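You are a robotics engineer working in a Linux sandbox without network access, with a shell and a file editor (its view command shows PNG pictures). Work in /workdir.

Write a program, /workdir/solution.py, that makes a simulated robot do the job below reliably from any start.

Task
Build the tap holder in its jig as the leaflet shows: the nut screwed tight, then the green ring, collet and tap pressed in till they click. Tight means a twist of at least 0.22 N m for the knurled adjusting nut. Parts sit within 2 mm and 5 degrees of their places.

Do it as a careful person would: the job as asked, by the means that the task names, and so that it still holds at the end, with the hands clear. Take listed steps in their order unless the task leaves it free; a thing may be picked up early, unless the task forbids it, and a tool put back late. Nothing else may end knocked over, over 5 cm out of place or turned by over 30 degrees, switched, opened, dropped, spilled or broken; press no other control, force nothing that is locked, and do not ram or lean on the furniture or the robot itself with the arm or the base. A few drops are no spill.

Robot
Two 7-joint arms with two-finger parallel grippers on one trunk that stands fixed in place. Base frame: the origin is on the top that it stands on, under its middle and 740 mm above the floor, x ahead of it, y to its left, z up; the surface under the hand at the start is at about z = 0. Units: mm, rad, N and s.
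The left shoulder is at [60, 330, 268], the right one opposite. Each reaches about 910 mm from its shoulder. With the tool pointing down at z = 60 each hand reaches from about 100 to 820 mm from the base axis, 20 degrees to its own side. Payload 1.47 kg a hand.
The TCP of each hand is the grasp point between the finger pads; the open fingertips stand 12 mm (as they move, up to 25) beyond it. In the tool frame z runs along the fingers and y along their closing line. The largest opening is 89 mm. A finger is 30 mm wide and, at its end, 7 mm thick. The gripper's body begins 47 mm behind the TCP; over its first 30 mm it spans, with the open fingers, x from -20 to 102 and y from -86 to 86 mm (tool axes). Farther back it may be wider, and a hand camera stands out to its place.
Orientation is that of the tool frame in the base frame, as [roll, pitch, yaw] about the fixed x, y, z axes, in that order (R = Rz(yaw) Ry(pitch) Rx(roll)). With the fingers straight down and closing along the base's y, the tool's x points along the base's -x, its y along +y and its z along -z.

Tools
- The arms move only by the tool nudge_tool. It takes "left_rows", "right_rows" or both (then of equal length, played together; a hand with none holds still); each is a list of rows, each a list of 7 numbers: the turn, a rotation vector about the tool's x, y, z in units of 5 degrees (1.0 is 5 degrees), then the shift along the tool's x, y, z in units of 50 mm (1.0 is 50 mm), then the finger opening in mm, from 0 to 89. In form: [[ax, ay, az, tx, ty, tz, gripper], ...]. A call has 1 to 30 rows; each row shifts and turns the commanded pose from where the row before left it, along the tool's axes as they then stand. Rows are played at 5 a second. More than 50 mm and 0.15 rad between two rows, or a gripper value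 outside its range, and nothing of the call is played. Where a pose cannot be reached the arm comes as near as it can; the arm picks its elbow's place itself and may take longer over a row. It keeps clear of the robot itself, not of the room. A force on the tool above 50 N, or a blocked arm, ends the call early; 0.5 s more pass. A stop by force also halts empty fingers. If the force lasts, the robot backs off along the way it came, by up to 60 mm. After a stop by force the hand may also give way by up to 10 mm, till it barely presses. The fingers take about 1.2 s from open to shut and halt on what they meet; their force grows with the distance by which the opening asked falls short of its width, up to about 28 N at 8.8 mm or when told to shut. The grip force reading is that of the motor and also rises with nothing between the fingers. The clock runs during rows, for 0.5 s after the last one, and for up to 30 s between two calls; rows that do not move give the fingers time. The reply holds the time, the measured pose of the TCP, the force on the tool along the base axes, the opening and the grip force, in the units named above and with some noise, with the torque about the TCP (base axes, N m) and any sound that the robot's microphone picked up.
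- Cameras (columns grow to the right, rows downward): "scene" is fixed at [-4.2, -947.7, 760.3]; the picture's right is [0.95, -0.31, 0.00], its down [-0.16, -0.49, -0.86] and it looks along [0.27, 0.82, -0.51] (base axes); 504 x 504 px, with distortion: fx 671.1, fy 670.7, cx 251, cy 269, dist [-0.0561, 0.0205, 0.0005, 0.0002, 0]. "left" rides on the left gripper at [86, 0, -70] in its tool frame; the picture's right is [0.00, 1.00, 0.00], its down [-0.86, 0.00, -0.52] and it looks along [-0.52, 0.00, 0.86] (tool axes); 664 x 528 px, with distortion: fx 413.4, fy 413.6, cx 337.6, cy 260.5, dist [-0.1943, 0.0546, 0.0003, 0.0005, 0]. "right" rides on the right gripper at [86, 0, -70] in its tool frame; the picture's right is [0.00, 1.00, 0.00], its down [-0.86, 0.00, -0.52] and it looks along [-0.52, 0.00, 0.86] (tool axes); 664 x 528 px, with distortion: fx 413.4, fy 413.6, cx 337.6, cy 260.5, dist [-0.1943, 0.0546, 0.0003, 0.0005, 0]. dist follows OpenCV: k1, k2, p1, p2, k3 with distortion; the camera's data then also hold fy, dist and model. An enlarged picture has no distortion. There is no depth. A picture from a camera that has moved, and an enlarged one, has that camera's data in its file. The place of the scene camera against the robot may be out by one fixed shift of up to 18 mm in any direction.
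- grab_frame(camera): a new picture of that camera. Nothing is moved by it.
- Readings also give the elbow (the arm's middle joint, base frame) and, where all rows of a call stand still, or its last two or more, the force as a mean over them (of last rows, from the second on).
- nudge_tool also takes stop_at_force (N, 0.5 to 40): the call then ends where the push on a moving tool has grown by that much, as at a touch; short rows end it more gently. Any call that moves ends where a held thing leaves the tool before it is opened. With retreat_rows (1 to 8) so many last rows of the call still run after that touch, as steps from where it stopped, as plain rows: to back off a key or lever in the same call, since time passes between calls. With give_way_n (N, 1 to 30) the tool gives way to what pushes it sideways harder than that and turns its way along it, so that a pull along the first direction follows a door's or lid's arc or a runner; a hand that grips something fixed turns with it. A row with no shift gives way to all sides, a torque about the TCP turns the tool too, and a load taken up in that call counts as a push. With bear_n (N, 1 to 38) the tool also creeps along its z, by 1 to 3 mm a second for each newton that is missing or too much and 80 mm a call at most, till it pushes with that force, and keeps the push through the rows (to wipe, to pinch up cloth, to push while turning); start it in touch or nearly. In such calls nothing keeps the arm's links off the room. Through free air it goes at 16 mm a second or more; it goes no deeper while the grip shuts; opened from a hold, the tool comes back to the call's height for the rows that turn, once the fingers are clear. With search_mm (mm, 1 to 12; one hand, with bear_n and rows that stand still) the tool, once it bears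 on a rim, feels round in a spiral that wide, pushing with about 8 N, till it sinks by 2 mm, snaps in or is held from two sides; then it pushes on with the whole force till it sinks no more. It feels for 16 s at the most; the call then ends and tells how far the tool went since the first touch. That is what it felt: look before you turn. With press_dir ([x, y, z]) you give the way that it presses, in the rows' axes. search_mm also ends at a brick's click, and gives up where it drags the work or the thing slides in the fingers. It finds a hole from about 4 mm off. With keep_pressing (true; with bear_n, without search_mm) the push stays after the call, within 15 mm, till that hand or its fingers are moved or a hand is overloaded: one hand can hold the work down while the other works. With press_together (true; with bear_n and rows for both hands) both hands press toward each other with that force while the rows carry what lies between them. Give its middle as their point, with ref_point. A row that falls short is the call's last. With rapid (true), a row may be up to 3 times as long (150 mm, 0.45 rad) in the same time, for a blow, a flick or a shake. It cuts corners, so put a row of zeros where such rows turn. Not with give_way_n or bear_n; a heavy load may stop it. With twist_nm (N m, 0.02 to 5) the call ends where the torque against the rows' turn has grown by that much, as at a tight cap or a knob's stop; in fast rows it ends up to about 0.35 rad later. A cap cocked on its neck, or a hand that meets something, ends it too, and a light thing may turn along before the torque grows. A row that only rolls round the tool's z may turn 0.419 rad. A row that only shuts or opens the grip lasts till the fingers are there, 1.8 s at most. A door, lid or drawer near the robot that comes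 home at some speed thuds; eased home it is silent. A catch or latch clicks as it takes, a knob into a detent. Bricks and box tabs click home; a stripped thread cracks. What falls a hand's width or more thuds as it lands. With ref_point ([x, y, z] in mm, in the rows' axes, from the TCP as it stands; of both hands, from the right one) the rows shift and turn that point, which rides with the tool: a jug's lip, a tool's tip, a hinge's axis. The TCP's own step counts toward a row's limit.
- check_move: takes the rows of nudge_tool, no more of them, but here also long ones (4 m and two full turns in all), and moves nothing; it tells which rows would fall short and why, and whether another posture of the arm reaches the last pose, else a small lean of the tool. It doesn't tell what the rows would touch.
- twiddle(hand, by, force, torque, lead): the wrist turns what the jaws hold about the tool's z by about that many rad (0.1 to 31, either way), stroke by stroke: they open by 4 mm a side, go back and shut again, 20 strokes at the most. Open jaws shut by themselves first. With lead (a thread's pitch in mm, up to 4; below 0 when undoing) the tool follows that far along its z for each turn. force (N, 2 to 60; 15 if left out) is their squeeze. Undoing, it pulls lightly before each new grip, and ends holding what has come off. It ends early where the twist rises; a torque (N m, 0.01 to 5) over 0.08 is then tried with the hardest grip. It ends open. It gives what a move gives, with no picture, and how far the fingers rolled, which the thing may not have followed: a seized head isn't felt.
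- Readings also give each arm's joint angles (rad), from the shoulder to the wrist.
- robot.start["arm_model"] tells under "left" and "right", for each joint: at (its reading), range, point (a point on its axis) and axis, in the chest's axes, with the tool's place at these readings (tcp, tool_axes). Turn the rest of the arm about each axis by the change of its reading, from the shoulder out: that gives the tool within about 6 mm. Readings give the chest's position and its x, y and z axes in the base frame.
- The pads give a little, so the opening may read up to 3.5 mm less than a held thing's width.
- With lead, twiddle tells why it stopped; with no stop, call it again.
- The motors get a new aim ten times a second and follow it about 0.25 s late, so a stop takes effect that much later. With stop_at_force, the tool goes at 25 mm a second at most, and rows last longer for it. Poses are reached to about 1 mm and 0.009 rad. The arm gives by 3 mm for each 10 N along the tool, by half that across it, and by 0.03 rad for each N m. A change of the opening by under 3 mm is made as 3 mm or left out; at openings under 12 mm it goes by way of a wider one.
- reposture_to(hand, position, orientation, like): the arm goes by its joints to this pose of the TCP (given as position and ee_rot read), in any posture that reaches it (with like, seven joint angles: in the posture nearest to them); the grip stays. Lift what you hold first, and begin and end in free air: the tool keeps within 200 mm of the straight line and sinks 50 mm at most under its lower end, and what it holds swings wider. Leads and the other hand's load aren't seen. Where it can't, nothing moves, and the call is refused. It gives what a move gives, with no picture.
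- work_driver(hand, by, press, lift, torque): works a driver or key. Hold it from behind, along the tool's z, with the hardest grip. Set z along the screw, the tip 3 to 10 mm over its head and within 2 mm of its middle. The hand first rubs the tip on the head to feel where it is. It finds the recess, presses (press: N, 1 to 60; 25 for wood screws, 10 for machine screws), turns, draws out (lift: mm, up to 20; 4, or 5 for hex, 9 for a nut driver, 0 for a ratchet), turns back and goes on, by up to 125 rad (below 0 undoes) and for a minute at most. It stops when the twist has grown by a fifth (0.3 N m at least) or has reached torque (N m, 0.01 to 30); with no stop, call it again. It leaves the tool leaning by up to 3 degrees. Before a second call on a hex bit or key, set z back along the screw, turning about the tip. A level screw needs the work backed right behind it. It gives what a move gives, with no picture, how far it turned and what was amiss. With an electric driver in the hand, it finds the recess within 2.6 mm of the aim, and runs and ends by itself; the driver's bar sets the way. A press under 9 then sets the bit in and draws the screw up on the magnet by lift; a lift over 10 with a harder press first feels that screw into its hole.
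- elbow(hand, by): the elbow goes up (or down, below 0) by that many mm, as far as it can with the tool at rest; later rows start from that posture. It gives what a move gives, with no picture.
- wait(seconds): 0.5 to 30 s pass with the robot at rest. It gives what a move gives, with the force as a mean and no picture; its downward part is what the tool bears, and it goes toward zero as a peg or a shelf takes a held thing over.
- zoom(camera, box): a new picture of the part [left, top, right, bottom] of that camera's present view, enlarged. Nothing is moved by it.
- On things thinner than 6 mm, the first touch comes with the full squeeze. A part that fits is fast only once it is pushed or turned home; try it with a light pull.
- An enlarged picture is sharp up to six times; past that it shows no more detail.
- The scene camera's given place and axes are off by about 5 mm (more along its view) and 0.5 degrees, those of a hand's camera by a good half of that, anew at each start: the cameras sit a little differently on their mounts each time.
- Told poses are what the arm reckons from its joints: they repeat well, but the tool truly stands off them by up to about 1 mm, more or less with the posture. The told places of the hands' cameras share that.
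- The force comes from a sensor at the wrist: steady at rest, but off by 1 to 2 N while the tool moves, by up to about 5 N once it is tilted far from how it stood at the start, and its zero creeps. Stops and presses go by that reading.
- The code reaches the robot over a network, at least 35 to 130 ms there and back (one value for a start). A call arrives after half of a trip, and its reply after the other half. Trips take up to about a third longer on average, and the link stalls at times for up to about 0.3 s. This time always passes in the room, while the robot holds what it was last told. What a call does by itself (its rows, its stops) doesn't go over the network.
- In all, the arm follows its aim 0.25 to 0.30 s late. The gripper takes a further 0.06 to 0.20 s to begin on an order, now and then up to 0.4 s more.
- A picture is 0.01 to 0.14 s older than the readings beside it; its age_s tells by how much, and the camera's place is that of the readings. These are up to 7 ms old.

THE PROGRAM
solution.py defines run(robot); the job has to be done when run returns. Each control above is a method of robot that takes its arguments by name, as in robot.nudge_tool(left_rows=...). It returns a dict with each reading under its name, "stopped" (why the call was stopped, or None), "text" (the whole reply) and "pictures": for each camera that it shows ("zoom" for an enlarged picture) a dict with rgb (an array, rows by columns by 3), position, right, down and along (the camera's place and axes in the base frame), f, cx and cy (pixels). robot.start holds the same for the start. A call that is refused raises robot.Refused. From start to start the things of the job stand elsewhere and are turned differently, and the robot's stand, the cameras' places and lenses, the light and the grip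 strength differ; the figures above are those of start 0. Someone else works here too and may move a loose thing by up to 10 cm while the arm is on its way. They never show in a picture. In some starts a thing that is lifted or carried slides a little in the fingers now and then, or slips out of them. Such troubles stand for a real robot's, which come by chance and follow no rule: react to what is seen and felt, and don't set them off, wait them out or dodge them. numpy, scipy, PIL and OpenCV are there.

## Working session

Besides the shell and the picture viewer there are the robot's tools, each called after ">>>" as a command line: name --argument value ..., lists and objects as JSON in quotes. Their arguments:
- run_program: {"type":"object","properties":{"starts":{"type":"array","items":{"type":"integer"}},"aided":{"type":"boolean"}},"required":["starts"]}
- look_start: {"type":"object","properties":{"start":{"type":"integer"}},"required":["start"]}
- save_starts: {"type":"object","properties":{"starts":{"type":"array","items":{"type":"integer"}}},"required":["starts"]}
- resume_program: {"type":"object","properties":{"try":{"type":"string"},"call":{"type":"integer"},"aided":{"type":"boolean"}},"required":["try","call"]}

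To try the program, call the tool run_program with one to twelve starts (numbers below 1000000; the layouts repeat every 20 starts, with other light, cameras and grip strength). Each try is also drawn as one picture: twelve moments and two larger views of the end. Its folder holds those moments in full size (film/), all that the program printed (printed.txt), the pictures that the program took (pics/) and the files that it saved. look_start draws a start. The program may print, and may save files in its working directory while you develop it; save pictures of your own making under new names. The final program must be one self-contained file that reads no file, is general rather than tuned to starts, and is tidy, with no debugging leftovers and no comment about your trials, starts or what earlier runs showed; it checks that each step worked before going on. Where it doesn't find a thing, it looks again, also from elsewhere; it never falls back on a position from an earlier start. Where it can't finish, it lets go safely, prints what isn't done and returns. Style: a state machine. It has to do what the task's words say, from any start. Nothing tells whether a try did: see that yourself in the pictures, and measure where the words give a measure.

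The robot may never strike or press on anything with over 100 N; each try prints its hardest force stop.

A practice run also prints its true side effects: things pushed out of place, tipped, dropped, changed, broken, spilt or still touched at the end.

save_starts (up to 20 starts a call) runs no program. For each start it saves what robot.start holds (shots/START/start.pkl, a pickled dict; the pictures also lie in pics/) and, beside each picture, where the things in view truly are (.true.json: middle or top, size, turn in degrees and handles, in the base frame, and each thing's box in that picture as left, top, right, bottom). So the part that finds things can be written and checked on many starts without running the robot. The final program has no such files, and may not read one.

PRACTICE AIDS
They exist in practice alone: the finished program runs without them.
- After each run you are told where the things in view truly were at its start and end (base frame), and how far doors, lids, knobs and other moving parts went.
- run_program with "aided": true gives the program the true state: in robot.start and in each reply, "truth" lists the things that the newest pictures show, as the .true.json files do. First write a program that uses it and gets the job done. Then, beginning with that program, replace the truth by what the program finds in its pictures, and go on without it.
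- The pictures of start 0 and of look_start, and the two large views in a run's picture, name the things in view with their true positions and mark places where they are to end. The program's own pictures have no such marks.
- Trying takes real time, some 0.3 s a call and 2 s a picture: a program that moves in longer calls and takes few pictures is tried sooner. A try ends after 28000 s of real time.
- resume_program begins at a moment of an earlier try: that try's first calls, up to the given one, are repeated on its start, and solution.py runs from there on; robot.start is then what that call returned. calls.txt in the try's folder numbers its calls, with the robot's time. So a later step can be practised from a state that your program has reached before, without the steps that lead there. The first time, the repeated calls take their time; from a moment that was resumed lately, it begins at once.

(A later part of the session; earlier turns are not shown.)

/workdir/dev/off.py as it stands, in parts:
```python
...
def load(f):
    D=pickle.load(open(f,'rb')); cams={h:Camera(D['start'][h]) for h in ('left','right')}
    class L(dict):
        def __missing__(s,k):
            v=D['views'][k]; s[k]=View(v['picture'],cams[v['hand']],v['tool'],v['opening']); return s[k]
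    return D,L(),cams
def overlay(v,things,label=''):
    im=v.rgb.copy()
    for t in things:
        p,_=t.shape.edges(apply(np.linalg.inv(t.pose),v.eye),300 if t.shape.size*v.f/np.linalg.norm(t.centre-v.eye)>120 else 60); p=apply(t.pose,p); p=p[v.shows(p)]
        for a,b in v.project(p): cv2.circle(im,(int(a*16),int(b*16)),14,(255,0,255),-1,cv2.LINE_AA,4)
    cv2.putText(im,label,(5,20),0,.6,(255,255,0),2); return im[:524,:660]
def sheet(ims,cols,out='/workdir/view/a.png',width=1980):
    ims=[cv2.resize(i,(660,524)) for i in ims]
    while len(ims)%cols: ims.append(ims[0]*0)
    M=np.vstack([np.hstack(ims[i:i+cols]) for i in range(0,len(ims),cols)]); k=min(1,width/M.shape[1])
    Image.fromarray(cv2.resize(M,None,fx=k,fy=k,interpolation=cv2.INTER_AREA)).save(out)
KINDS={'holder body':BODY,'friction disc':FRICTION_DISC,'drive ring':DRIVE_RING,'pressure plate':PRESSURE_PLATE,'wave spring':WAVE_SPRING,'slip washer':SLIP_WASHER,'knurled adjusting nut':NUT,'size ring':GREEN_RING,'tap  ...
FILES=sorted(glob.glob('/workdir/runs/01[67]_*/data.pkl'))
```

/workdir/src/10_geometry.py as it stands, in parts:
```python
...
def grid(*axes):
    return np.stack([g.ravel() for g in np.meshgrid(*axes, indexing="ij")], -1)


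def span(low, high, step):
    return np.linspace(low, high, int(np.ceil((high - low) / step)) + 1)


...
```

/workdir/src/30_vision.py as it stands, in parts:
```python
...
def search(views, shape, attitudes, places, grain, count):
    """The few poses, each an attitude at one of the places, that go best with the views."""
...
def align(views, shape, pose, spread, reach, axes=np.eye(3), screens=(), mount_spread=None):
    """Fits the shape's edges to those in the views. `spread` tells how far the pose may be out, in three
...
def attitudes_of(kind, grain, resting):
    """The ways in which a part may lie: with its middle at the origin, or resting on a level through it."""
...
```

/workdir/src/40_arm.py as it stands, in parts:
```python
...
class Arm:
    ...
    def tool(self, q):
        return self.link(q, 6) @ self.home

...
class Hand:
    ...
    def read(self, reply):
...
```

```bash
cd /workdir && cat src/40_arm.py dev/off.py dev/t_furn.py dev/collect.py
```

```text
# ---------------------------------------------------------------- arms

DOWN = np.diag([-1.0, 1.0, -1.0])
WIDE_OPEN = 89.0


def pointing_down(yaw, pitch=0.0):
    """Tool axes with the fingers down; a positive pitch tips the hand toward its camera's side."""
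    return turn(Z, yaw) @ DOWN @ turn(Y, -pitch)


def tip_depth(opening):
    """How far the fingertips stand beyond the TCP."""
    return np.interp(opening, [0, 12, 22, 35, 44, 55, 70, 89], [24.6, 25.4, 25.5, 24.9, 23.9, 22.3, 19, 12.4])


def fingers(opening, closed=None):
    """Blocks round the fingers in the tool frame, with all they sweep when they shut to `closed`."""
    closed = opening if closed is None else closed
    tip, inner, outer = tip_depth(closed), closed / 2, opening / 2
    root, knuckle = tip_depth(opening) - 40, 51 + 0.4 * opening
    blocks = [((-15.5, 15.5), (inner, outer + 7), (root, tip)),
              ((-9.5, 9.5), (outer, outer + 13), (root - 5, tip - 9)),
              ((-10, 10), (outer + 3, (outer + 13 + knuckle) / 2), (-70, root + 4)),
              ((-10, 10), (outer + 3, knuckle), (-90, root - 14))]
    return [Box(DARK, x, np.multiply(y, side), z) for x, y, z in blocks for side in (1, -1)]


PALM = [Box(PALE, (-24, 24), (-50, 50), (-90, -47)), Box(PALE, (-38, 38), (-50, 50), (-150, -90)),
        Box(PALE, (-45, 45), (-45, 45), (-290, -150)), Box(DARK, (-58, -30), (-18, 18), (-122, -82)),
        Box(DARK, (70, 112), (-15, 15), (-104, -62)), Box(DARK, (30, 95), (-15, 15), (-130, -90))]


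def angle_about(axis, u, v):
    return np.arctan2(np.cross(u, v) @ axis, (u * v).sum(-1) - (u @ axis) * (v @ axis))


def two_turns(a, b, u, v, sign):
    """Angles s and t with turn(a, s) turn(b, t) u = v, for axes square to each other."""
    along_a, along_b = v @ a, u @ b
    with np.errstate(invalid="ignore"):
        across = sign * np.sqrt((u * u).sum(-1) - along_a ** 2 - along_b ** 2)
    between = along_a[:, None] * a + along_b[:, None] * b + across[:, None] * np.cross(a, b)
    return angle_about(a, between, v), angle_about(b, u, between)


class Arm:
    """The kinematics of one arm."""

    def __init__(self, model, chest):
        self.at, self.range = np.array(model["at"]), np.array(model["range"])
        self.point, self.axis = np.array(model["point"]) + chest, unit(model["axis"])
        axes = Rotation.from_matrix(np.array(model["tool_axes"]).T).as_matrix()
        self.home = frame(axes, np.array(model["tcp"]) + chest)

    def joint(self, i, angle):
        R = turn(self.axis[i], angle)
        return frame(R, self.point[i] - R @ self.point[i])

    def link(self, q, last):
        T = np.eye(4)
        for i in range(last + 1):
            T = T @ self.joint(i, q[..., i] - self.at[i])
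        return T

    def tool(self, q):
        return self.link(q, 6) @ self.home

    def forearm(self, q):
        """Points from the elbow to the wrist."""
        return apply(self.link(q, 3), np.linspace(self.point[3], self.point[4], 8))

    def postures(self, T):
        """Joint angles that give the tool's pose, sampled over the last joint's range."""
        axis, shoulder, elbow, wrist = self.axis, self.point[1], self.point[3], self.point[4]
        rolls = np.arange(*self.range[6], 0.05) - self.at[6]
        t7, s4, s5, s1 = grid(rolls, (1, -1), (1, -1), (1, -1)).T
        G = T @ np.linalg.inv(self.home) @ self.joint(6, -t7)
        reach = np.linalg.norm(apply(G, wrist) - shoulder, axis=1)
        upper, fore = np.linalg.norm(shoulder - elbow), np.linalg.norm(wrist - elbow)
        cos = (upper ** 2 + fore ** 2 - reach ** 2) / (2 * upper * fore)
        t4 = angle_about(axis[3], wrist - elbow, shoulder - elbow) + s4 * np.arccos(np.clip(cos, -1, 1))
        t5, t6 = two_turns(axis[4], axis[5], apply(np.linalg.inv(G), shoulder) - wrist,
                           apply(self.joint(3, -t4), shoulder) - wrist, s5)
        solved = (abs(cos) < 0.99) & np.isfinite(t5)
        if not solved.any():
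            return np.zeros((0, 7))
        G, t4, t5, t6, t7, s1 = (a[solved] for a in (G, t4, t5, t6, t7, s1))
        R = (G @ self.joint(5, -t6) @ self.joint(4, -t5) @ self.joint(3, -t4))[:, :3, :3]
        t1, t2 = np.nan_to_num(two_turns(axis[0], axis[1], np.tile(axis[2], (len(R), 1)), R @ axis[2], s1))
        t3 = angle_about(axis[2], axis[1], turn(axis[1], -t2) @ turn(axis[0], -t1) @ R @ axis[1])
        middle = self.range.mean(1)
        q = wrap(np.stack([t1, t2, t3, t4, t5, t6, t7], 1) + self.at - middle) + middle
        return q[((q > self.range[:, 0] + 0.05) & (q < self.range[:, 1] - 0.05)).all(1)]

    def posture(self, T):
        """The easiest joint angles for a pose, with the elbow up, and how strained they are."""
        q = self.postures(T)
        if not len(q):
            return None, np.inf
        room = np.minimum(q - self.range[:, 0], self.range[:, 1] - q)
        strain = (q ** 2 @ (0.15, 0, 0.6, 0, 0.3, 0, 0.03) + (np.maximum(0.35 - room, 0) ** 2).sum(1) * 12
                  + np.maximum(480 - apply(self.link(q, 3), self.point[3])[:, 2], 0) / 120
                  + np.maximum(0.35 - q[:, 5], 0) * 3)
        return q[strain.argmin()], strain.min()


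class Slipped(Exception):
    """The held thing has left the fingers."""


class Hand:
    """One arm with its gripper and camera."""

    def __init__(self, robot, name):
        self.robot, self.name, self.side = robot, name, 1 if name == "left" else -1
        self.arm = Arm(robot.start["arm_model"][name], np.array(robot.start["chest position"]))
        self.camera = Camera(robot.start["pictures"][name])
        self.read(robot.start)
        self.aim, self.opening = self.pose, WIDE_OPEN
        self.held_width = None

    def read(self, reply):
        def own(key):
            return np.array(reply[f"{self.name}_{key}"], float)

        self.pose = frame(Rotation.from_euler("xyz", own("ee_rot")).as_matrix(), own("position"))
        self.q, self.width = own("joint angles"), float(own("grip_width"))
        self.force, self.torque = own("wrist_force"), own("torque")
        self.stopped, self.heard = reply.get("stopped") or "", str(reply.get("heard") or "")

    def call(self, control, **arguments):
        reply = getattr(self.robot, control)(**arguments)
        self.read(reply)
        if self.held_width is not None and self.width < self.held_width - 4:
            self.aim, self.held_width = self.pose, None
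            raise Slipped
        return reply

    def rows(self, goals, step, sweep):
        rows, last = [], self.aim
        for goal in goals:
            spin, shift = rotation_between(last, goal), goal[:3, 3] - last[:3, 3]
            count = int(np.ceil(max(np.linalg.norm(shift) / step, np.linalg.norm(spin) / sweep, 0.5)))
            for i in range(count):
                axes = last[:3, :3] @ turn(spin, i / count)
                rows.append([*spin / count / deg(5), *axes.T @ shift / count / 50, self.opening])
            last = goal
        return np.array(rows).tolist()

    def move(self, *goals, step=40.0, sweep=0.14, **guard):
        """Goes through the poses in straight lines; tells whether it got there without a stop."""
        rows = self.rows(goals, step, sweep)
        for first in range(0, len(rows), 30):
            self.call("nudge_tool", **{f"{self.name}_rows": rows[first:first + 30]}, **guard)
            if self.stopped:
                self.aim = self.pose
                return False
        self.aim = goals[-1]
        return True

    def can_move(self, *goals):
        rows = self.rows(goals, 400.0, 1.0)
        return "fall short" not in self.robot.check_move(**{f"{self.name}_rows": rows})["text"]

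    def grip(self, opening):
        self.opening, self.held_width = float(min(opening, WIDE_OPEN)), None
        self.move(self.aim)

    def reposture(self, T, q):
        try:
            self.call("reposture_to", hand=self.name, position=T[:3, 3].tolist(), like=q.tolist(),
                      orientation=Rotation.from_matrix(T[:3, :3]).as_euler("xyz").tolist())
        except self.robot.Refused:
            return False
        self.aim = self.pose if self.stopped else T
        return not self.stopped

    def look(self, target=None, radius=None):
        """A picture of all that lies within the radius of the target, or of the whole view."""
        box = self.camera.box(self.pose, target, radius)
        picture = self.robot.zoom(camera=self.name, box=box)["pictures"]["zoom"]
        return View(picture, self.camera, self.pose, self.width)
import glob,pickle,time,sys,os
os.environ['OMP_NUM_THREADS']=os.environ['OPENBLAS_NUM_THREADS']='1'
for f in sorted(glob.glob('/workdir/src/*.py')): exec(compile(open(f).read(),f,'exec'))
from PIL import Image
np.set_printoptions(precision=2,suppress=True,linewidth=200)
def load(f):
    D=pickle.load(open(f,'rb')); cams={h:Camera(D['start'][h]) for h in ('left','right')}
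    class L(dict):
        def __missing__(s,k):
            v=D['views'][k]; s[k]=View(v['picture'],cams[v['hand']],v['tool'],v['opening']); return s[k]
    return D,L(),cams
def overlay(v,things,label=''):
    im=v.rgb.copy()
    for t in things:
        p,_=t.shape.edges(apply(np.linalg.inv(t.pose),v.eye),300 if t.shape.size*v.f/np.linalg.norm(t.centre-v.eye)>120 else 60); p=apply(t.pose,p); p=p[v.shows(p)]
        for a,b in v.project(p): cv2.circle(im,(int(a*16),int(b*16)),14,(255,0,255),-1,cv2.LINE_AA,4)
    cv2.putText(im,label,(5,20),0,.6,(255,255,0),2); return im[:524,:660]
def sheet(ims,cols,out='/workdir/view/a.png',width=1980):
    ims=[cv2.resize(i,(660,524)) for i in ims]
    while len(ims)%cols: ims.append(ims[0]*0)
    M=np.vstack([np.hstack(ims[i:i+cols]) for i in range(0,len(ims),cols)]); k=min(1,width/M.shape[1])
    Image.fromarray(cv2.resize(M,None,fx=k,fy=k,interpolation=cv2.INTER_AREA)).save(out)
KINDS={'holder body':BODY,'friction disc':FRICTION_DISC,'drive ring':DRIVE_RING,'pressure plate':PRESSURE_PLATE,'wave spring':WAVE_SPRING,'slip washer':SLIP_WASHER,'knurled adjusting nut':NUT,'size ring':GREEN_RING,'tap collet':COLLET,'machine tap':TAP}
FILES=sorted(glob.glob('/workdir/runs/01[67]_*/data.pkl'))
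exec(open('/workdir/dev/off.py').read())
ims=[]
for f in FILES[:int(sys.argv[1])]:
    D,V,cams=load(f); wide=[V['wide_%s%d'%(h,k)] for h in cams for k in (0,1)]; out=[]
    for name,shape,yaws,xs,grain in (('leaflet',LEAFLET,span(-2.4,-.75,.05),(380,780),9),('ring board',RING_BOARD,span(-np.pi,np.pi,.1)[1:],(130,560),7),('fittings board',FITTINGS_BOARD,span(-np.pi,np.pi,.1)[1:],(130,560),7),('jig',JIG,span(-np.pi/2,np.pi/2,.13)[1:],(150,560),5)):
        t=time.time(); places=grid(span(*xs,grain),span(-480,480,grain),[0])
        vs=wide[1::2]
        P=search(vs,shape,[flat(0,0,0,y) for y in yaws],places,grain,4); t1=time.time()
        fits=sorted((align(wide,shape,p,[10,10,1,0,0,.1],grain*1.3) for p in P),key=lambda f:-f.quality); b=fits[0]; out.append(b)
        tr=[x for x in D['truth'] if x['name']==name]
        print(f[18:25],name,b.pose[:3,3],'%.1f'%np.degrees(heading(b.pose[:3,0])),[(x['centre'][:2],x['yaw']) for x in tr][:1],np.array([[f.outline,f.colour] for f in fits]).ravel(),'t %.1f %.1f'%(t1-t,time.time()-t1))
    ims+=[overlay(wide[1],out),overlay(wide[3],out)]
sheet(ims[:6],3)

COLOURS=[]
import pickle
LENS = frame(np.array([[0, 1, 0], [-0.8563, 0, -0.5165], [-0.5165, 0, 0.8563]]).T, (86, 0, -70))
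class Camera:
    def __init__(self, picture):
        self.f, self.centre = picture["f"], np.array([picture["cx"], picture["cy"]])
        self.size = np.array(picture["rgb"].shape[1::-1]); self.barrel = picture["dist"][0]
    def box(self, tool, target, radius):
        if target is None:
            return [0, 0, *self.size.tolist()]
        p = apply(np.linalg.inv(tool @ LENS), target)
        u = p[:2] / p[2]
        half = np.minimum(self.f * radius / p[2] * self.size / self.size[1], self.size / 2)
        middle = np.clip(self.centre + self.f * u * (1 + self.barrel * min(u @ u, 0.6)), half, self.size - half)
        return np.r_[middle - half, middle + half].round().astype(int).tolist()
class View:
    def __init__(s,picture,camera,tool,opening): s.d=dict(picture=picture,tool=tool,opening=opening)
def run(robot):
    H={n:Hand(robot,n) for n in ('left','right')}; out={}; truth={}
    def note(T):
        for t in T: truth[(t['name'],)+tuple(np.round(np.array(t['centre'][:2])/30))]=t
    note(robot.start['truth'])
    oz=robot.zoom
    def zoom(**k):
        r=oz(**k); zoom.truth=r.get('truth',[]); return r
    robot.zoom=zoom
    def snap(h,name,*a):
        d=h.look(*a).d; d['hand']=h.name; d['truth']=zoom.truth; note(zoom.truth); out[name]=d
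    def go(h,Ts):
        c=sorted(((*h.arm.posture(T),i) for i,T in enumerate(Ts)),key=lambda c:c[1]+(0 if c[0] is None else .15*abs(c[0]-h.q).max()))
        for q,s,i in c[:4]:
            if q is None: continue
            if h.aim[2,3]<220: h.move(shifted(h.aim,Z*(230-h.aim[2,3])))
            up=shifted(Ts[i],Z*max(0,230-Ts[i][2,3])); q=h.arm.posture(up)[0]
            if q is not None and h.reposture(up,q):
                if up[2,3]>Ts[i][2,3]+1: h.move(Ts[i])
                return True
        print('cannot',Ts[0][:3,3])
    def aimed(P,dist,yaw,pitch):
        R=pointing_down(yaw,pitch); return frame(R,P-R@apply(LENS,np.array([0,0,dist])))
    def park(h):
        h.move(shifted(h.aim,Z*max(1,330-h.aim[2,3]))); T=frame(pointing_down(np.pi),(150,680*h.side,400)); h.reposture(T,h.arm.posture(T)[0])
    for n,o in (('left','right'),('right','left')):
        h=H[n]; park(H[o]); h.move(shifted(h.aim,Z*max(1,400-h.aim[2,3])))
        for k,y in enumerate((340,100)):
            P=np.array([350,y*h.side,0.])
            if go(h,[aimed(P,520,0,deg(-31))]): snap(h,f'wide_{n}{k}'); snap(h,f'tile_{n}{k}',P,230)
        seen=[t for t in truth.values() if (t['centre'][1]>0)==(n=='left') and t['size'][0]<60]
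        for k,t in enumerate(seen):
            P=np.array(t['centre']); nm=t['name'].split()[-1]+'_'+n+str(k)
            if go(h,[aimed(P,260,y,deg(-31)) for y in deg(np.arange(0,360,45))]): snap(h,'near_'+nm,P,130); snap(h,'fine_'+nm,P,max(45,t['size'][2]*.7))
            if go(h,[frame(pointing_down(y),P+Z*(t['size'][2]/2+75)) for y in deg([60,90,120,240,270,300] if P[0]>400 else range(0,360,30))]): snap(h,'hover_'+nm,P,max(40,t['size'][2]*.7))
    pickle.dump(dict(views=out,truth=list(truth.values()),start={n:{k:v for k,v in robot.start['pictures'][n].items()} for n in H}),open('data.pkl','wb'))
```

```bash
cd /workdir && cat > dev/show.py <<'E'
exec(open('/workdir/dev/off.py').read())
D,V,cams=load([f for f in FILES if sys.argv[1] in f[18:]][0])
print(list(D['views']))
for t in D['truth']: print(t)
keys=[k for k in D['views'] if any(a in k for a in sys.argv[2:])]
sheet([overlay(V[k],[],k) for k in keys],3 if len(keys)>4 else 2)
E
python3 dev/show.py 40 wide tile
```

```text
['wide_left0', 'tile_left0', 'wide_left1', 'tile_left1', 'near_body_left0', 'fine_body_left0', 'hover_body_left0', 'near_disc_left1', 'fine_disc_left1', 'hover_disc_left1', 'near_ring_left2', 'fine_ring_left2', 'hover_ring_left2', 'near_disc_left3', 'fine_disc_left3', 'hover_disc_left3', 'near_spring_left4', 'fine_spring_left4', 'hover_spring_left4', 'near_washer_left5', 'fine_washer_left5', 'hover_washer_left5', 'near_ring_left6', 'fine_ring_left6', 'hover_ring_left6', 'wide_right0', 'tile_right0', 'wide_right1', 'tile_right1', 'near_plate_right0', 'fine_plate_right0', 'hover_plate_right0', 'near_spring_right1', 'fine_spring_right1', 'hover_spring_right1', 'near_nut_right2', 'fine_nut_right2', 'hover_nut_right2', 'near_collet_right3', 'fine_collet_right3', 'hover_collet_right3', 'near_tap_right4',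 'fine_tap_right4', 'hover_tap_right4']
{'name': 'holder body', 'centre': [489.0, 120.0, 24.0], 'size': [49.0, 49.0, 96.0], 'yaw': 89.0, 'tilt': 90, 'foot_top_z': [-5.0, 53.0]}
{'name': 'friction disc', 'centre': [293.0, 355.0, 22.0], 'size': [44.0, 44.0, 4.0], 'yaw': -83.0, 'tilt': 0, 'foot_top_z': [20.0, 24.0]}
{'name': 'drive ring', 'centre': [227.0, 270.0, 25.0], 'size': [49.0, 49.0, 9.0], 'yaw': -83.0, 'tilt': 0, 'foot_top_z': [20.0, 29.0]}
{'name': 'friction disc', 'centre': [218.0, 346.0, 22.0], 'size': [44.0, 44.0, 4.0], 'yaw': -83.0, 'tilt': 0, 'foot_top_z': [20.0, 24.0]}
{'name': 'pressure plate', 'centre': [297.0, -139.0, 23.0], 'size': [47.0, 47.0, 5.0], 'yaw': -111.0, 'tilt': 0, 'foot_top_z': [20.0, 25.0]}
{'name': 'wave spring', 'centre': [302.0, 279.0, 23.0], 'size': [42.0, 42.0, 5.0], 'yaw': -83.0, 'tilt': 0, 'foot_top_z': [20.0, 25.0]}
{'name': 'wave spring', 'centre': [271.0, -210.0, 23.0], 'size': [42.0, 42.0, 5.0], 'yaw': -111.0, 'tilt': 0, 'foot_top_z': [20.0, 25.0]}
{'name': 'slip washer', 'centre': [311.0, 204.0, 22.0], 'size': [44.0, 44.0, 3.0], 'yaw': -83.0, 'tilt': 0, 'foot_top_z': [20.0, 23.0]}
{'name': 'knurled adjusting nut', 'centre': [324.0, -68.0, 26.0], 'size': [44.0, 44.0, 12.0], 'yaw': -111.0, 'tilt': 0, 'foot_top_z': [20.0, 32.0]}
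{'name': 'size ring', 'centre': [294.0, 59.0, 11.0], 'size': [35.0, 35.0, 10.0], 'yaw': 108.0, 'tilt': 22, 'foot_top_z': [-2.0, 24.0]}
{'name': 'tap collet', 'centre': [358.0, -205.0, 21.0], 'size': [22.0, 22.0, 29.0], 'yaw': 9.0, 'tilt': 90, 'foot_top_z': [10.0, 32.0]}
{'name': 'machine tap', 'centre': [342.0, -237.0, 53.0], 'size': [12.0, 12.0, 85.0], 'yaw': -111.0, 'tilt': 0, 'foot_top_z': [10.0, 95.0]}
{'name': 'ring board', 'centre': [265.0, 275.0, 13.0], 'size': [230.0, 150.0, 25.0], 'yaw': -83.0, 'tilt': 0, 'foot_top_z': [0.0, 25.0]}
{'name': 'leaflet', 'centre': [596.0, 279.0, 133.0], 'size': [420.0, 193.0, 265.0], 'yaw': -78.0, 'tilt': 0, 'foot_top_z': [0.0, 265.0]}
{'name': 'fittings board', 'centre': [333.0, -153.0, 16.0], 'size': [230.0, 150.0, 32.0], 'yaw': -111.0, 'tilt': 0, 'foot_top_z': [0.0, 32.0]}
{'name': 'tap box', 'centre': [670.0, -320.0, 11.0], 'size': [100.0, 30.0, 22.0], 'yaw': -86.0, 'tilt': 0, 'foot_top_z': [0.0, 22.0]}
{'name': 'tap box', 'centre': [715.0, -330.0, 11.0], 'size': [100.0, 30.0, 22.0], 'yaw': -93.0, 'tilt': 0, 'foot_top_z': [0.0, 22.0]}
```

View /workdir/view/a.png

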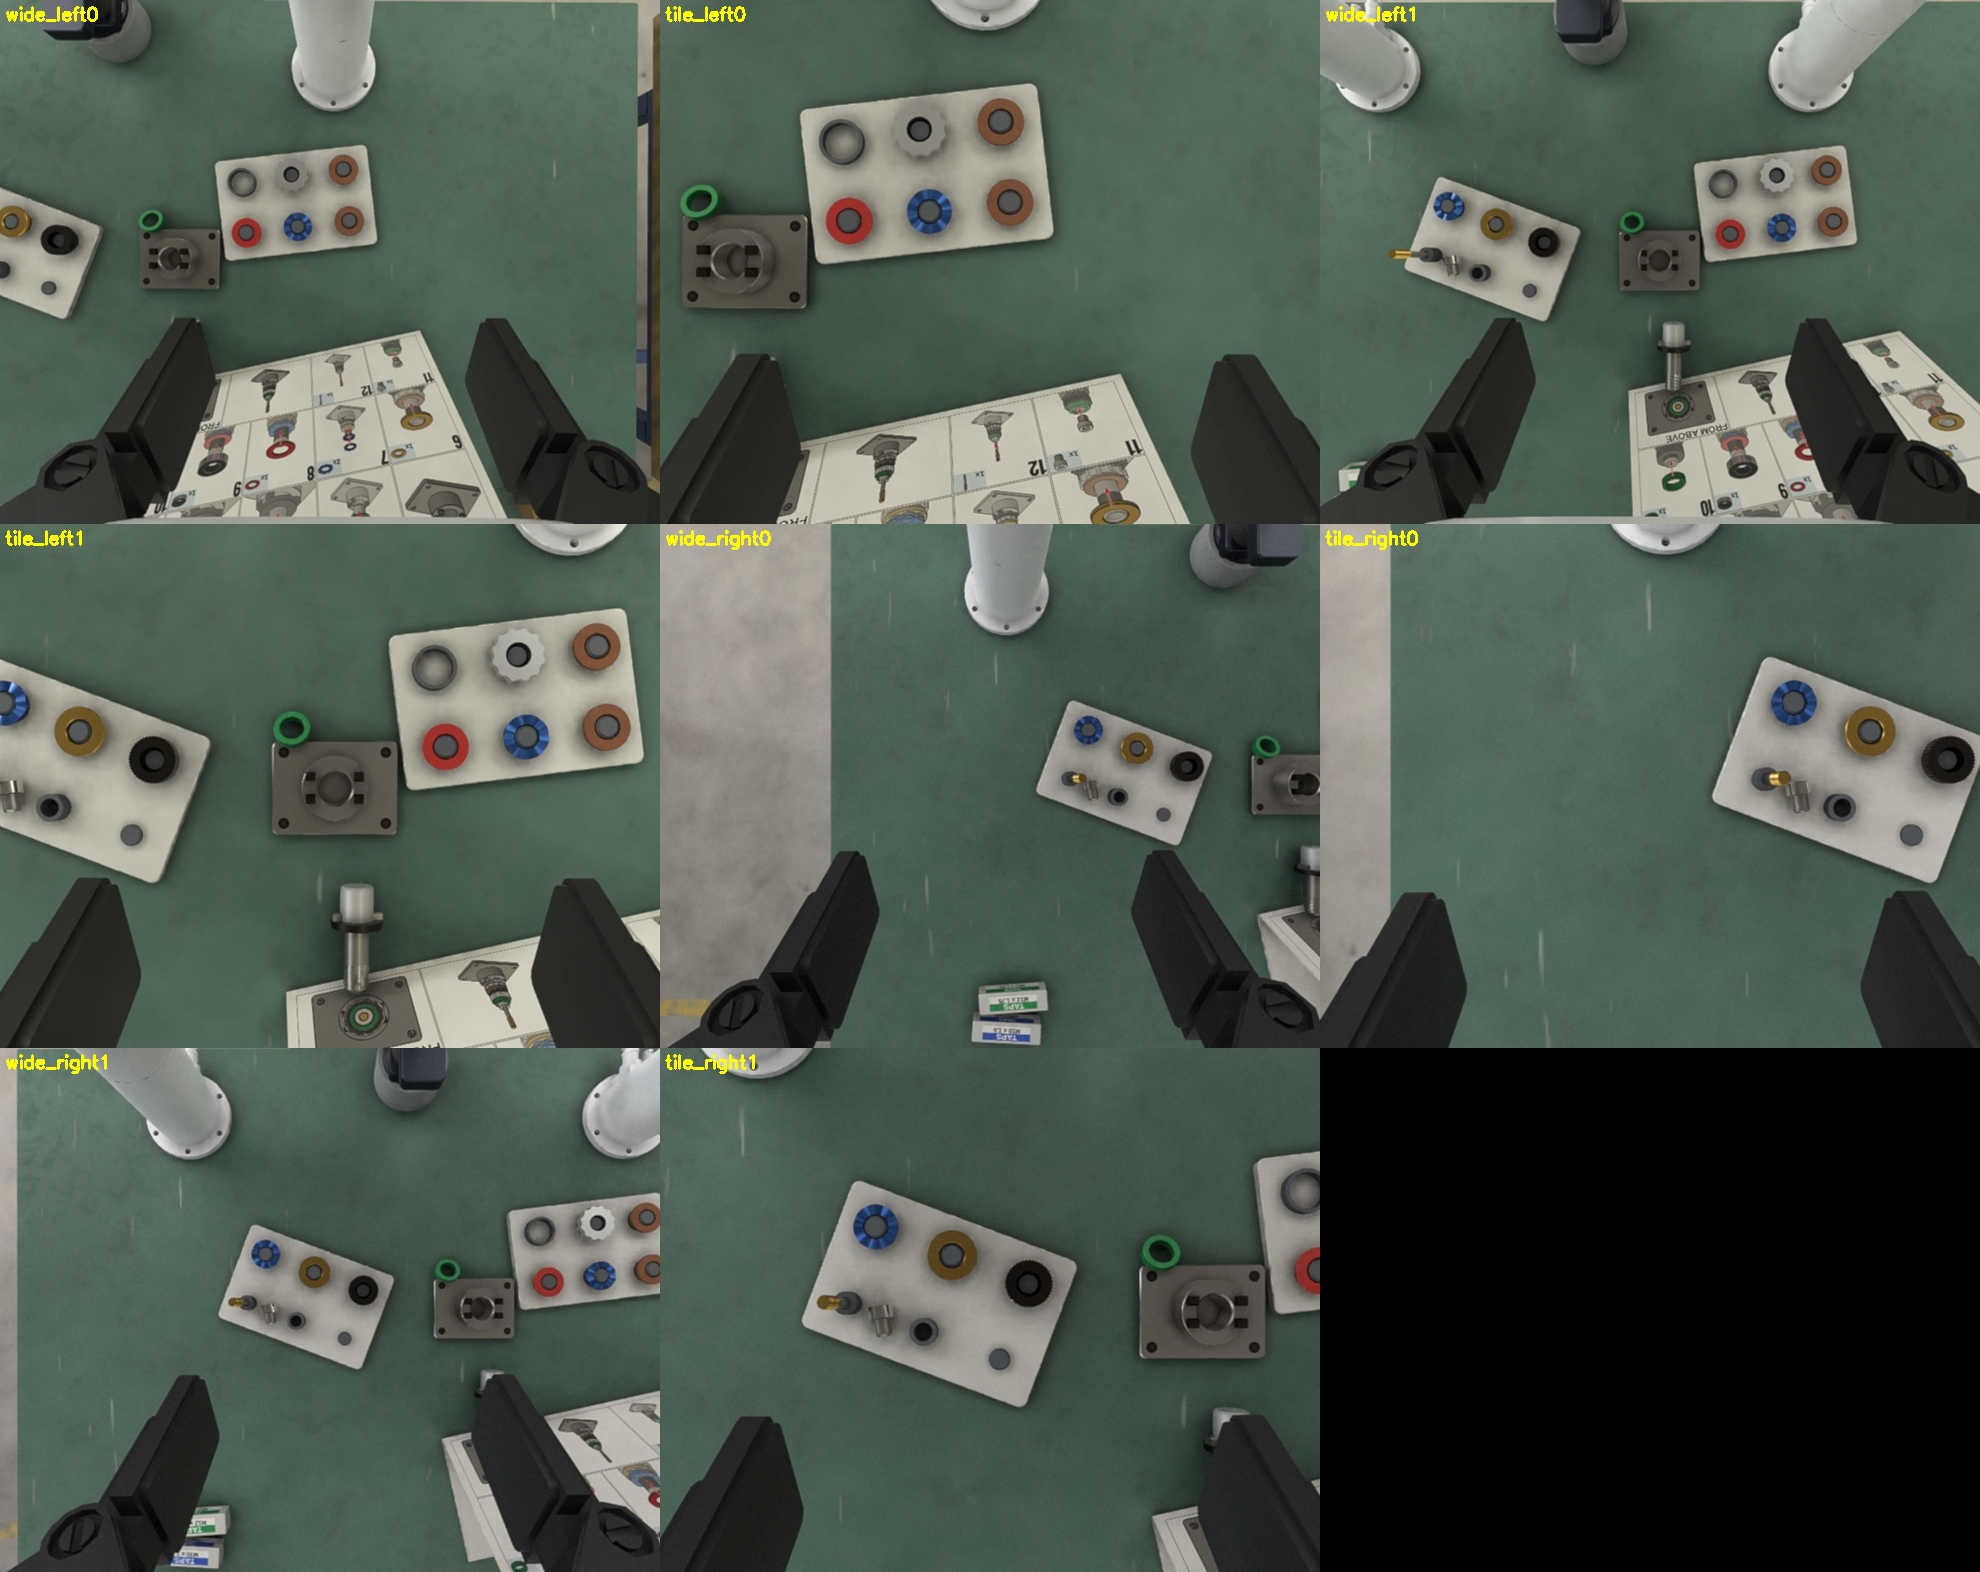

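```bash
cd /workdir && cat > dev/show2.py <<'E'
exec(open('/workdir/dev/off.py').read())
ims=[]
for f in FILES:
    D,V,cams=load(f)
    for k in D['views']:
        if any(a in k for a in sys.argv[2:]) and k.startswith(sys.argv[1]): ims.append(overlay(V[k],[],f[22:25]+k))
sheet(ims[:12],4)
E
python3 dev/show2.py hover body; cat dev/e6.py dev/e5.py dev/e4.py
```

```text
def run(robot):
    g=Rig(robot); h='left'
    park(g,'right')
    pick(g,h,(425,207),62,23,86+90,op=50)
    g.go(h,[425,207,200]); inhand(g,h,'b_held',half=60)
    g.go(h,[350,0,200]); g.go(h,[350,0,155],down(d(90)))
    inhand(g,h,'b_hover',[350,0,60],half=60)
    r=rel(g,h,[0,0,-60],step=5,stop_at_force=5)
    print(r['text'])
    inhand(g,h,'b_in',[350,0,60],half=60)
    for a in (10,-20,10):
        p,R=g.pose(h); r=g.go(h,p,Rz(d(a))@R,ang=.03,twist_nm=.12); print(extra(r),r[h+'_torque'])
    hold(g,h,50); rel(g,h,[0,0,60])
    inhand(g,h,'b_done',[350,0,60],half=60)
def run(robot):
    g=Rig(robot)
    d=np.radians
    V=down(0,d(-31))
    for h,o,s in (('left','right',1),('right','left',-1)):
        p,R=g.pose(o); g.go(o,[p[0],p[1],420])
        jump(g,o,[150,-680*s,400],down(d(180)))
        p,R=g.pose(h); g.go(h,[p[0],p[1],420])
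        for k,y in enumerate((320,100)):
            if jump(g,h,np.array([400,y*s,520])-V@CAMP,V): 
                z=g.zoom(h,[0,0,664,528],'sv_%s%d'%(h,k)); print({a:b for a,b in z.items() if a!='rgb'},z['rgb'].shape)
    pickle.dump(robot.start['truth'],open('truth.pkl','wb'))
def run(robot):
    g=Rig(robot)
    d=np.radians
    jump(g,'left',[150,680,380],down(d(180)))
    J=np.array([325,0,30])
    h='right'
    for k,(y,p) in enumerate([(0,0),(-100,0),(160,0),(90,0),(0,-31),(-60,20)]):
        peek(g,h,J,230,down(d(y),d(p)),'Rjig%d'%k,65)
    r=robot.check_move(right_rows=[[0,0,0,0,0,-2,89],[0,0,30,0,0,0,89],[0,0,30,0,0,0,89],[0,0,0,0,12,0,89]]); print({k:v for k,v in r.items() if k!='truth'})
    for p in ([198,-395,150],[204,-352,150],[175,-37,150],[121,189,200]):
        for y in (0,90,180,-90):
            jump(g,h,p,down(d(y)))
    jump(g,'right',[150,-680,380],down(d(180)))
    h='left'
    for k,(y,p) in enumerate([(0,0),(-100,0),(160,0),(90,0),(0,-31),(60,20)]):
        peek(g,h,J,230,down(d(y),d(p)),'Ljig%d'%k,65)
    jump(g,h,[330,200,300],down())
    B=[425,207,48]
    peek(g,h,B,260,down(d(0),d(30)),'body0',55)
    peek(g,h,[425,207,85],200,down(d(0),d(20)),'body1',20)
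    peek(g,h,B,260,down(d(-60),d(35)),'body2',55)
    peek(g,h,[425,207,90],170,down(d(-20),d(-31)),'body3',30)
    peek(g,h,B,220,down(d(-60),d(0)),'body4',50)
    peek(g,h,[425,207,60],230,down(d(-30),d(55)),'body5',60)
    peek(g,h,[236,174,25],180,down(d(-60),d(0)),'drive',32)
    peek(g,h,[236,174,25],180,down(d(-60),d(-31)),'drive2',32)
    peek(g,h,[286,269,25],180,down(d(-60),d(0)),'fric',32)
    peek(g,h,[308,197,25],180,down(d(-60),d(0)),'wave',32)
    peek(g,h,[331,124,25],180,down(d(-60),d(0)),'slip',32)
    peek(g,h,[272,185,10],330,down(d(-0),d(-31)),'rboard',110)
    peek(g,h,[302,-208,10],330,down(d(-0),d(-31)),'fboard',110)
```

View /workdir/view/a.png

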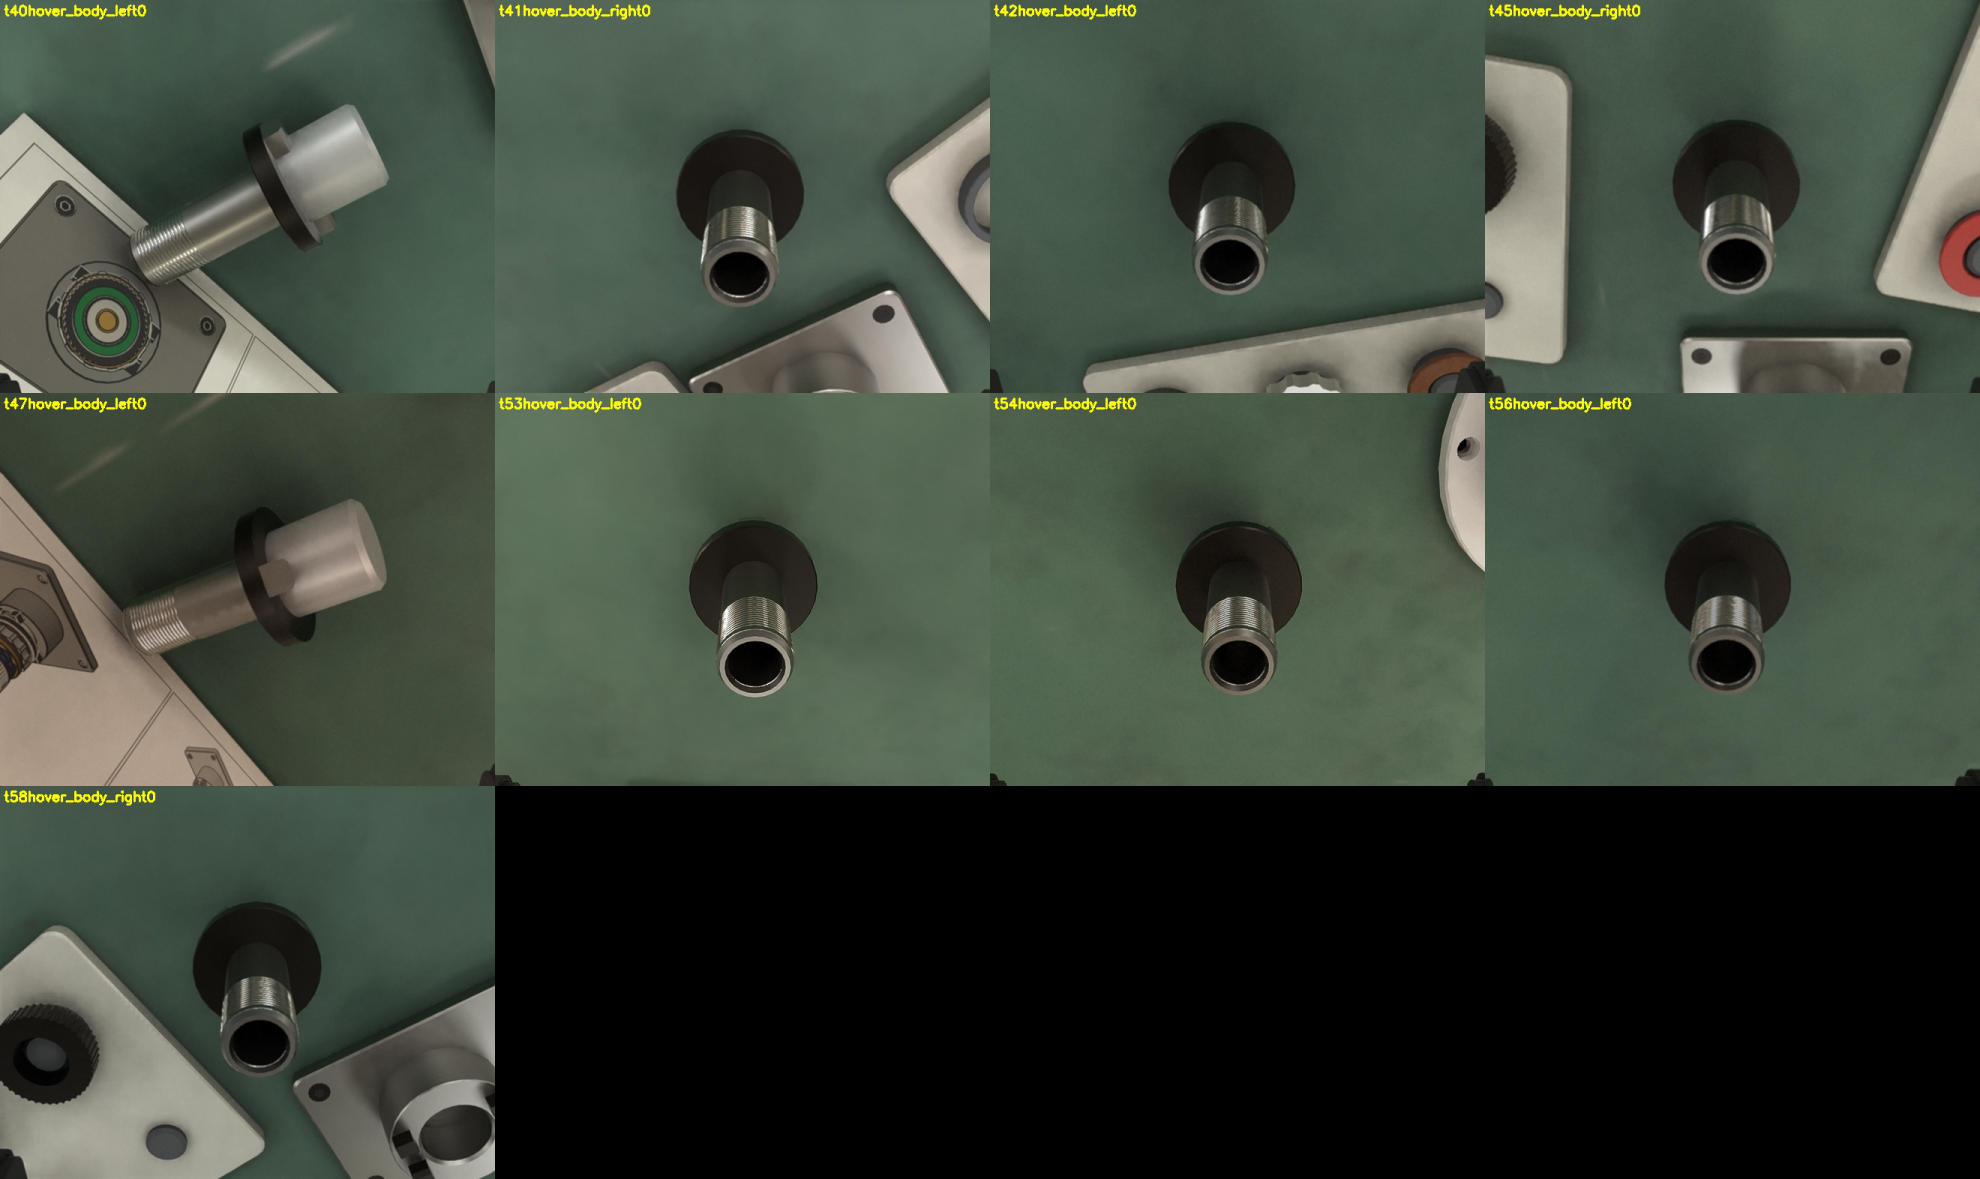

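```bash
cd /workdir && cat > dev/t_fit.py <<'E'
exec(open('/workdir/dev/off.py').read())
ims=[]
D,V,cams=load([f for f in FILES if sys.argv[1] in f[18:]][0])
for k in D['views']:
    if not k.startswith('hover'): continue
    v=V[k]; v2=V['fine'+k[5:]]
    tr=min((t for t in D['truth'] if t['name'] in KINDS and t['name'].split()[-1]==k.split('_')[1]),key=lambda t:np.linalg.norm(v.tool[:2,3]-t['centre'][:2]))
    kind=KINDS[tr['name']]; c=np.array(tr['centre'])
    places=c+grid(span(-9,9,1.5),span(-9,9,1.5),[0])
    t0=time.time()
    P=search([v],kind.shape,attitudes_of(kind,2.5,False),places,2.5,4)
    fits=sorted((align([v],kind.shape,p,[3,3,3,.15,.15,.15],3) for p in P),key=lambda f:-f.quality); b=fits[0]
    print(k,c,tr['tilt'],b.centre-c,b.axis,np.array([[f.outline,f.colour] for f in fits]).ravel(),'%.1f'%(time.time()-t0))
    ims.append(overlay(v,[b],k))
sheet(ims,3)
E
python3 dev/t_fit.py 40
```

```text
hover_body_left0 [489. 120.  24.] 90 [-0.73  1.19 -0.29] [ 1.   -0.01  0.01] [0.68 0.42 0.17 0.4  0.16 0.33 0.14 0.12] 0.4
hover_disc_left1 [293. 355.  22.] 0 [-1.26  0.23 -1.15] [ 0.01 -0.    1.  ] [0.84 0.95 0.83 0.93 0.57 0.86 0.55 0.9 ] 0.1
hover_ring_left2 [227. 270.  25.] 0 [-1.63 -0.21 -0.15] [0.1  0.02 0.99] [0.3  0.39 0.3  0.38 0.28 0.35 0.25 0.34] 0.1
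hover_disc_left3 [218. 346.  22.] 0 [-0.18 -1.81 -0.62] [0.   0.01 1.  ] [0.87 0.91 0.72 0.91 0.53 0.86 0.54 0.84] 0.1
hover_spring_left4 [302. 279.  23.] 0 [ 2.28 -0.71 -2.53] [-0.01  0.04  1.  ] [0.72 0.88 0.71 0.83 0.56 0.85 0.56 0.81] 0.1
hover_washer_left5 [311. 204.  22.] 0 [ 1.49 -1.06 -1.27] [-0.    0.01  1.  ] [0.84 0.92 0.85 0.88 0.52 0.83 0.51 0.81] 0.1
hover_ring_left6 [294.  59.  11.] 22 [-0.18 -1.37 -1.58] [-0.36  0.01  0.93] [0.83 0.96 0.36 0.76 0.36 0.7  0.3  0.67] 0.1
hover_plate_right0 [ 297. -139.   23.] 0 [ 2.88 -0.71  1.14] [ 0. -0.  1.] [0.8  0.9  0.79 0.87 0.76 0.93 0.5  0.89] 0.1
hover_spring_right1 [ 271. -210.   23.] 0 [ 2.87 -1.61 -0.59] [-0.01  0.03  1.  ] [0.69 0.82 0.66 0.85 0.57 0.82 0.56 0.81] 0.1
hover_nut_right2 [324. -68.  26.] 0 [ 1.83 -1.36  2.24] [ 0.01 -0.    1.  ] [0.63 0.59 0.35 0.88 0.38 0.76 0.35 0.75] 0.1
hover_collet_right3 [ 358. -205.   21.] 90 [-1.5  -0.55 -2.59] [ 0.99  0.16 -0.  ] [0.45 0.92 0.25 0.91 0.23 0.91 0.25 0.79] 0.2
hover_tap_right4 [ 342. -237.   53.] 0 [ 1.67 -1.51  2.58] [0.   0.03 1.  ] [0.71 0.88 0.29 0.85 0.2  0.51 0.2  0.18] 0.2
```

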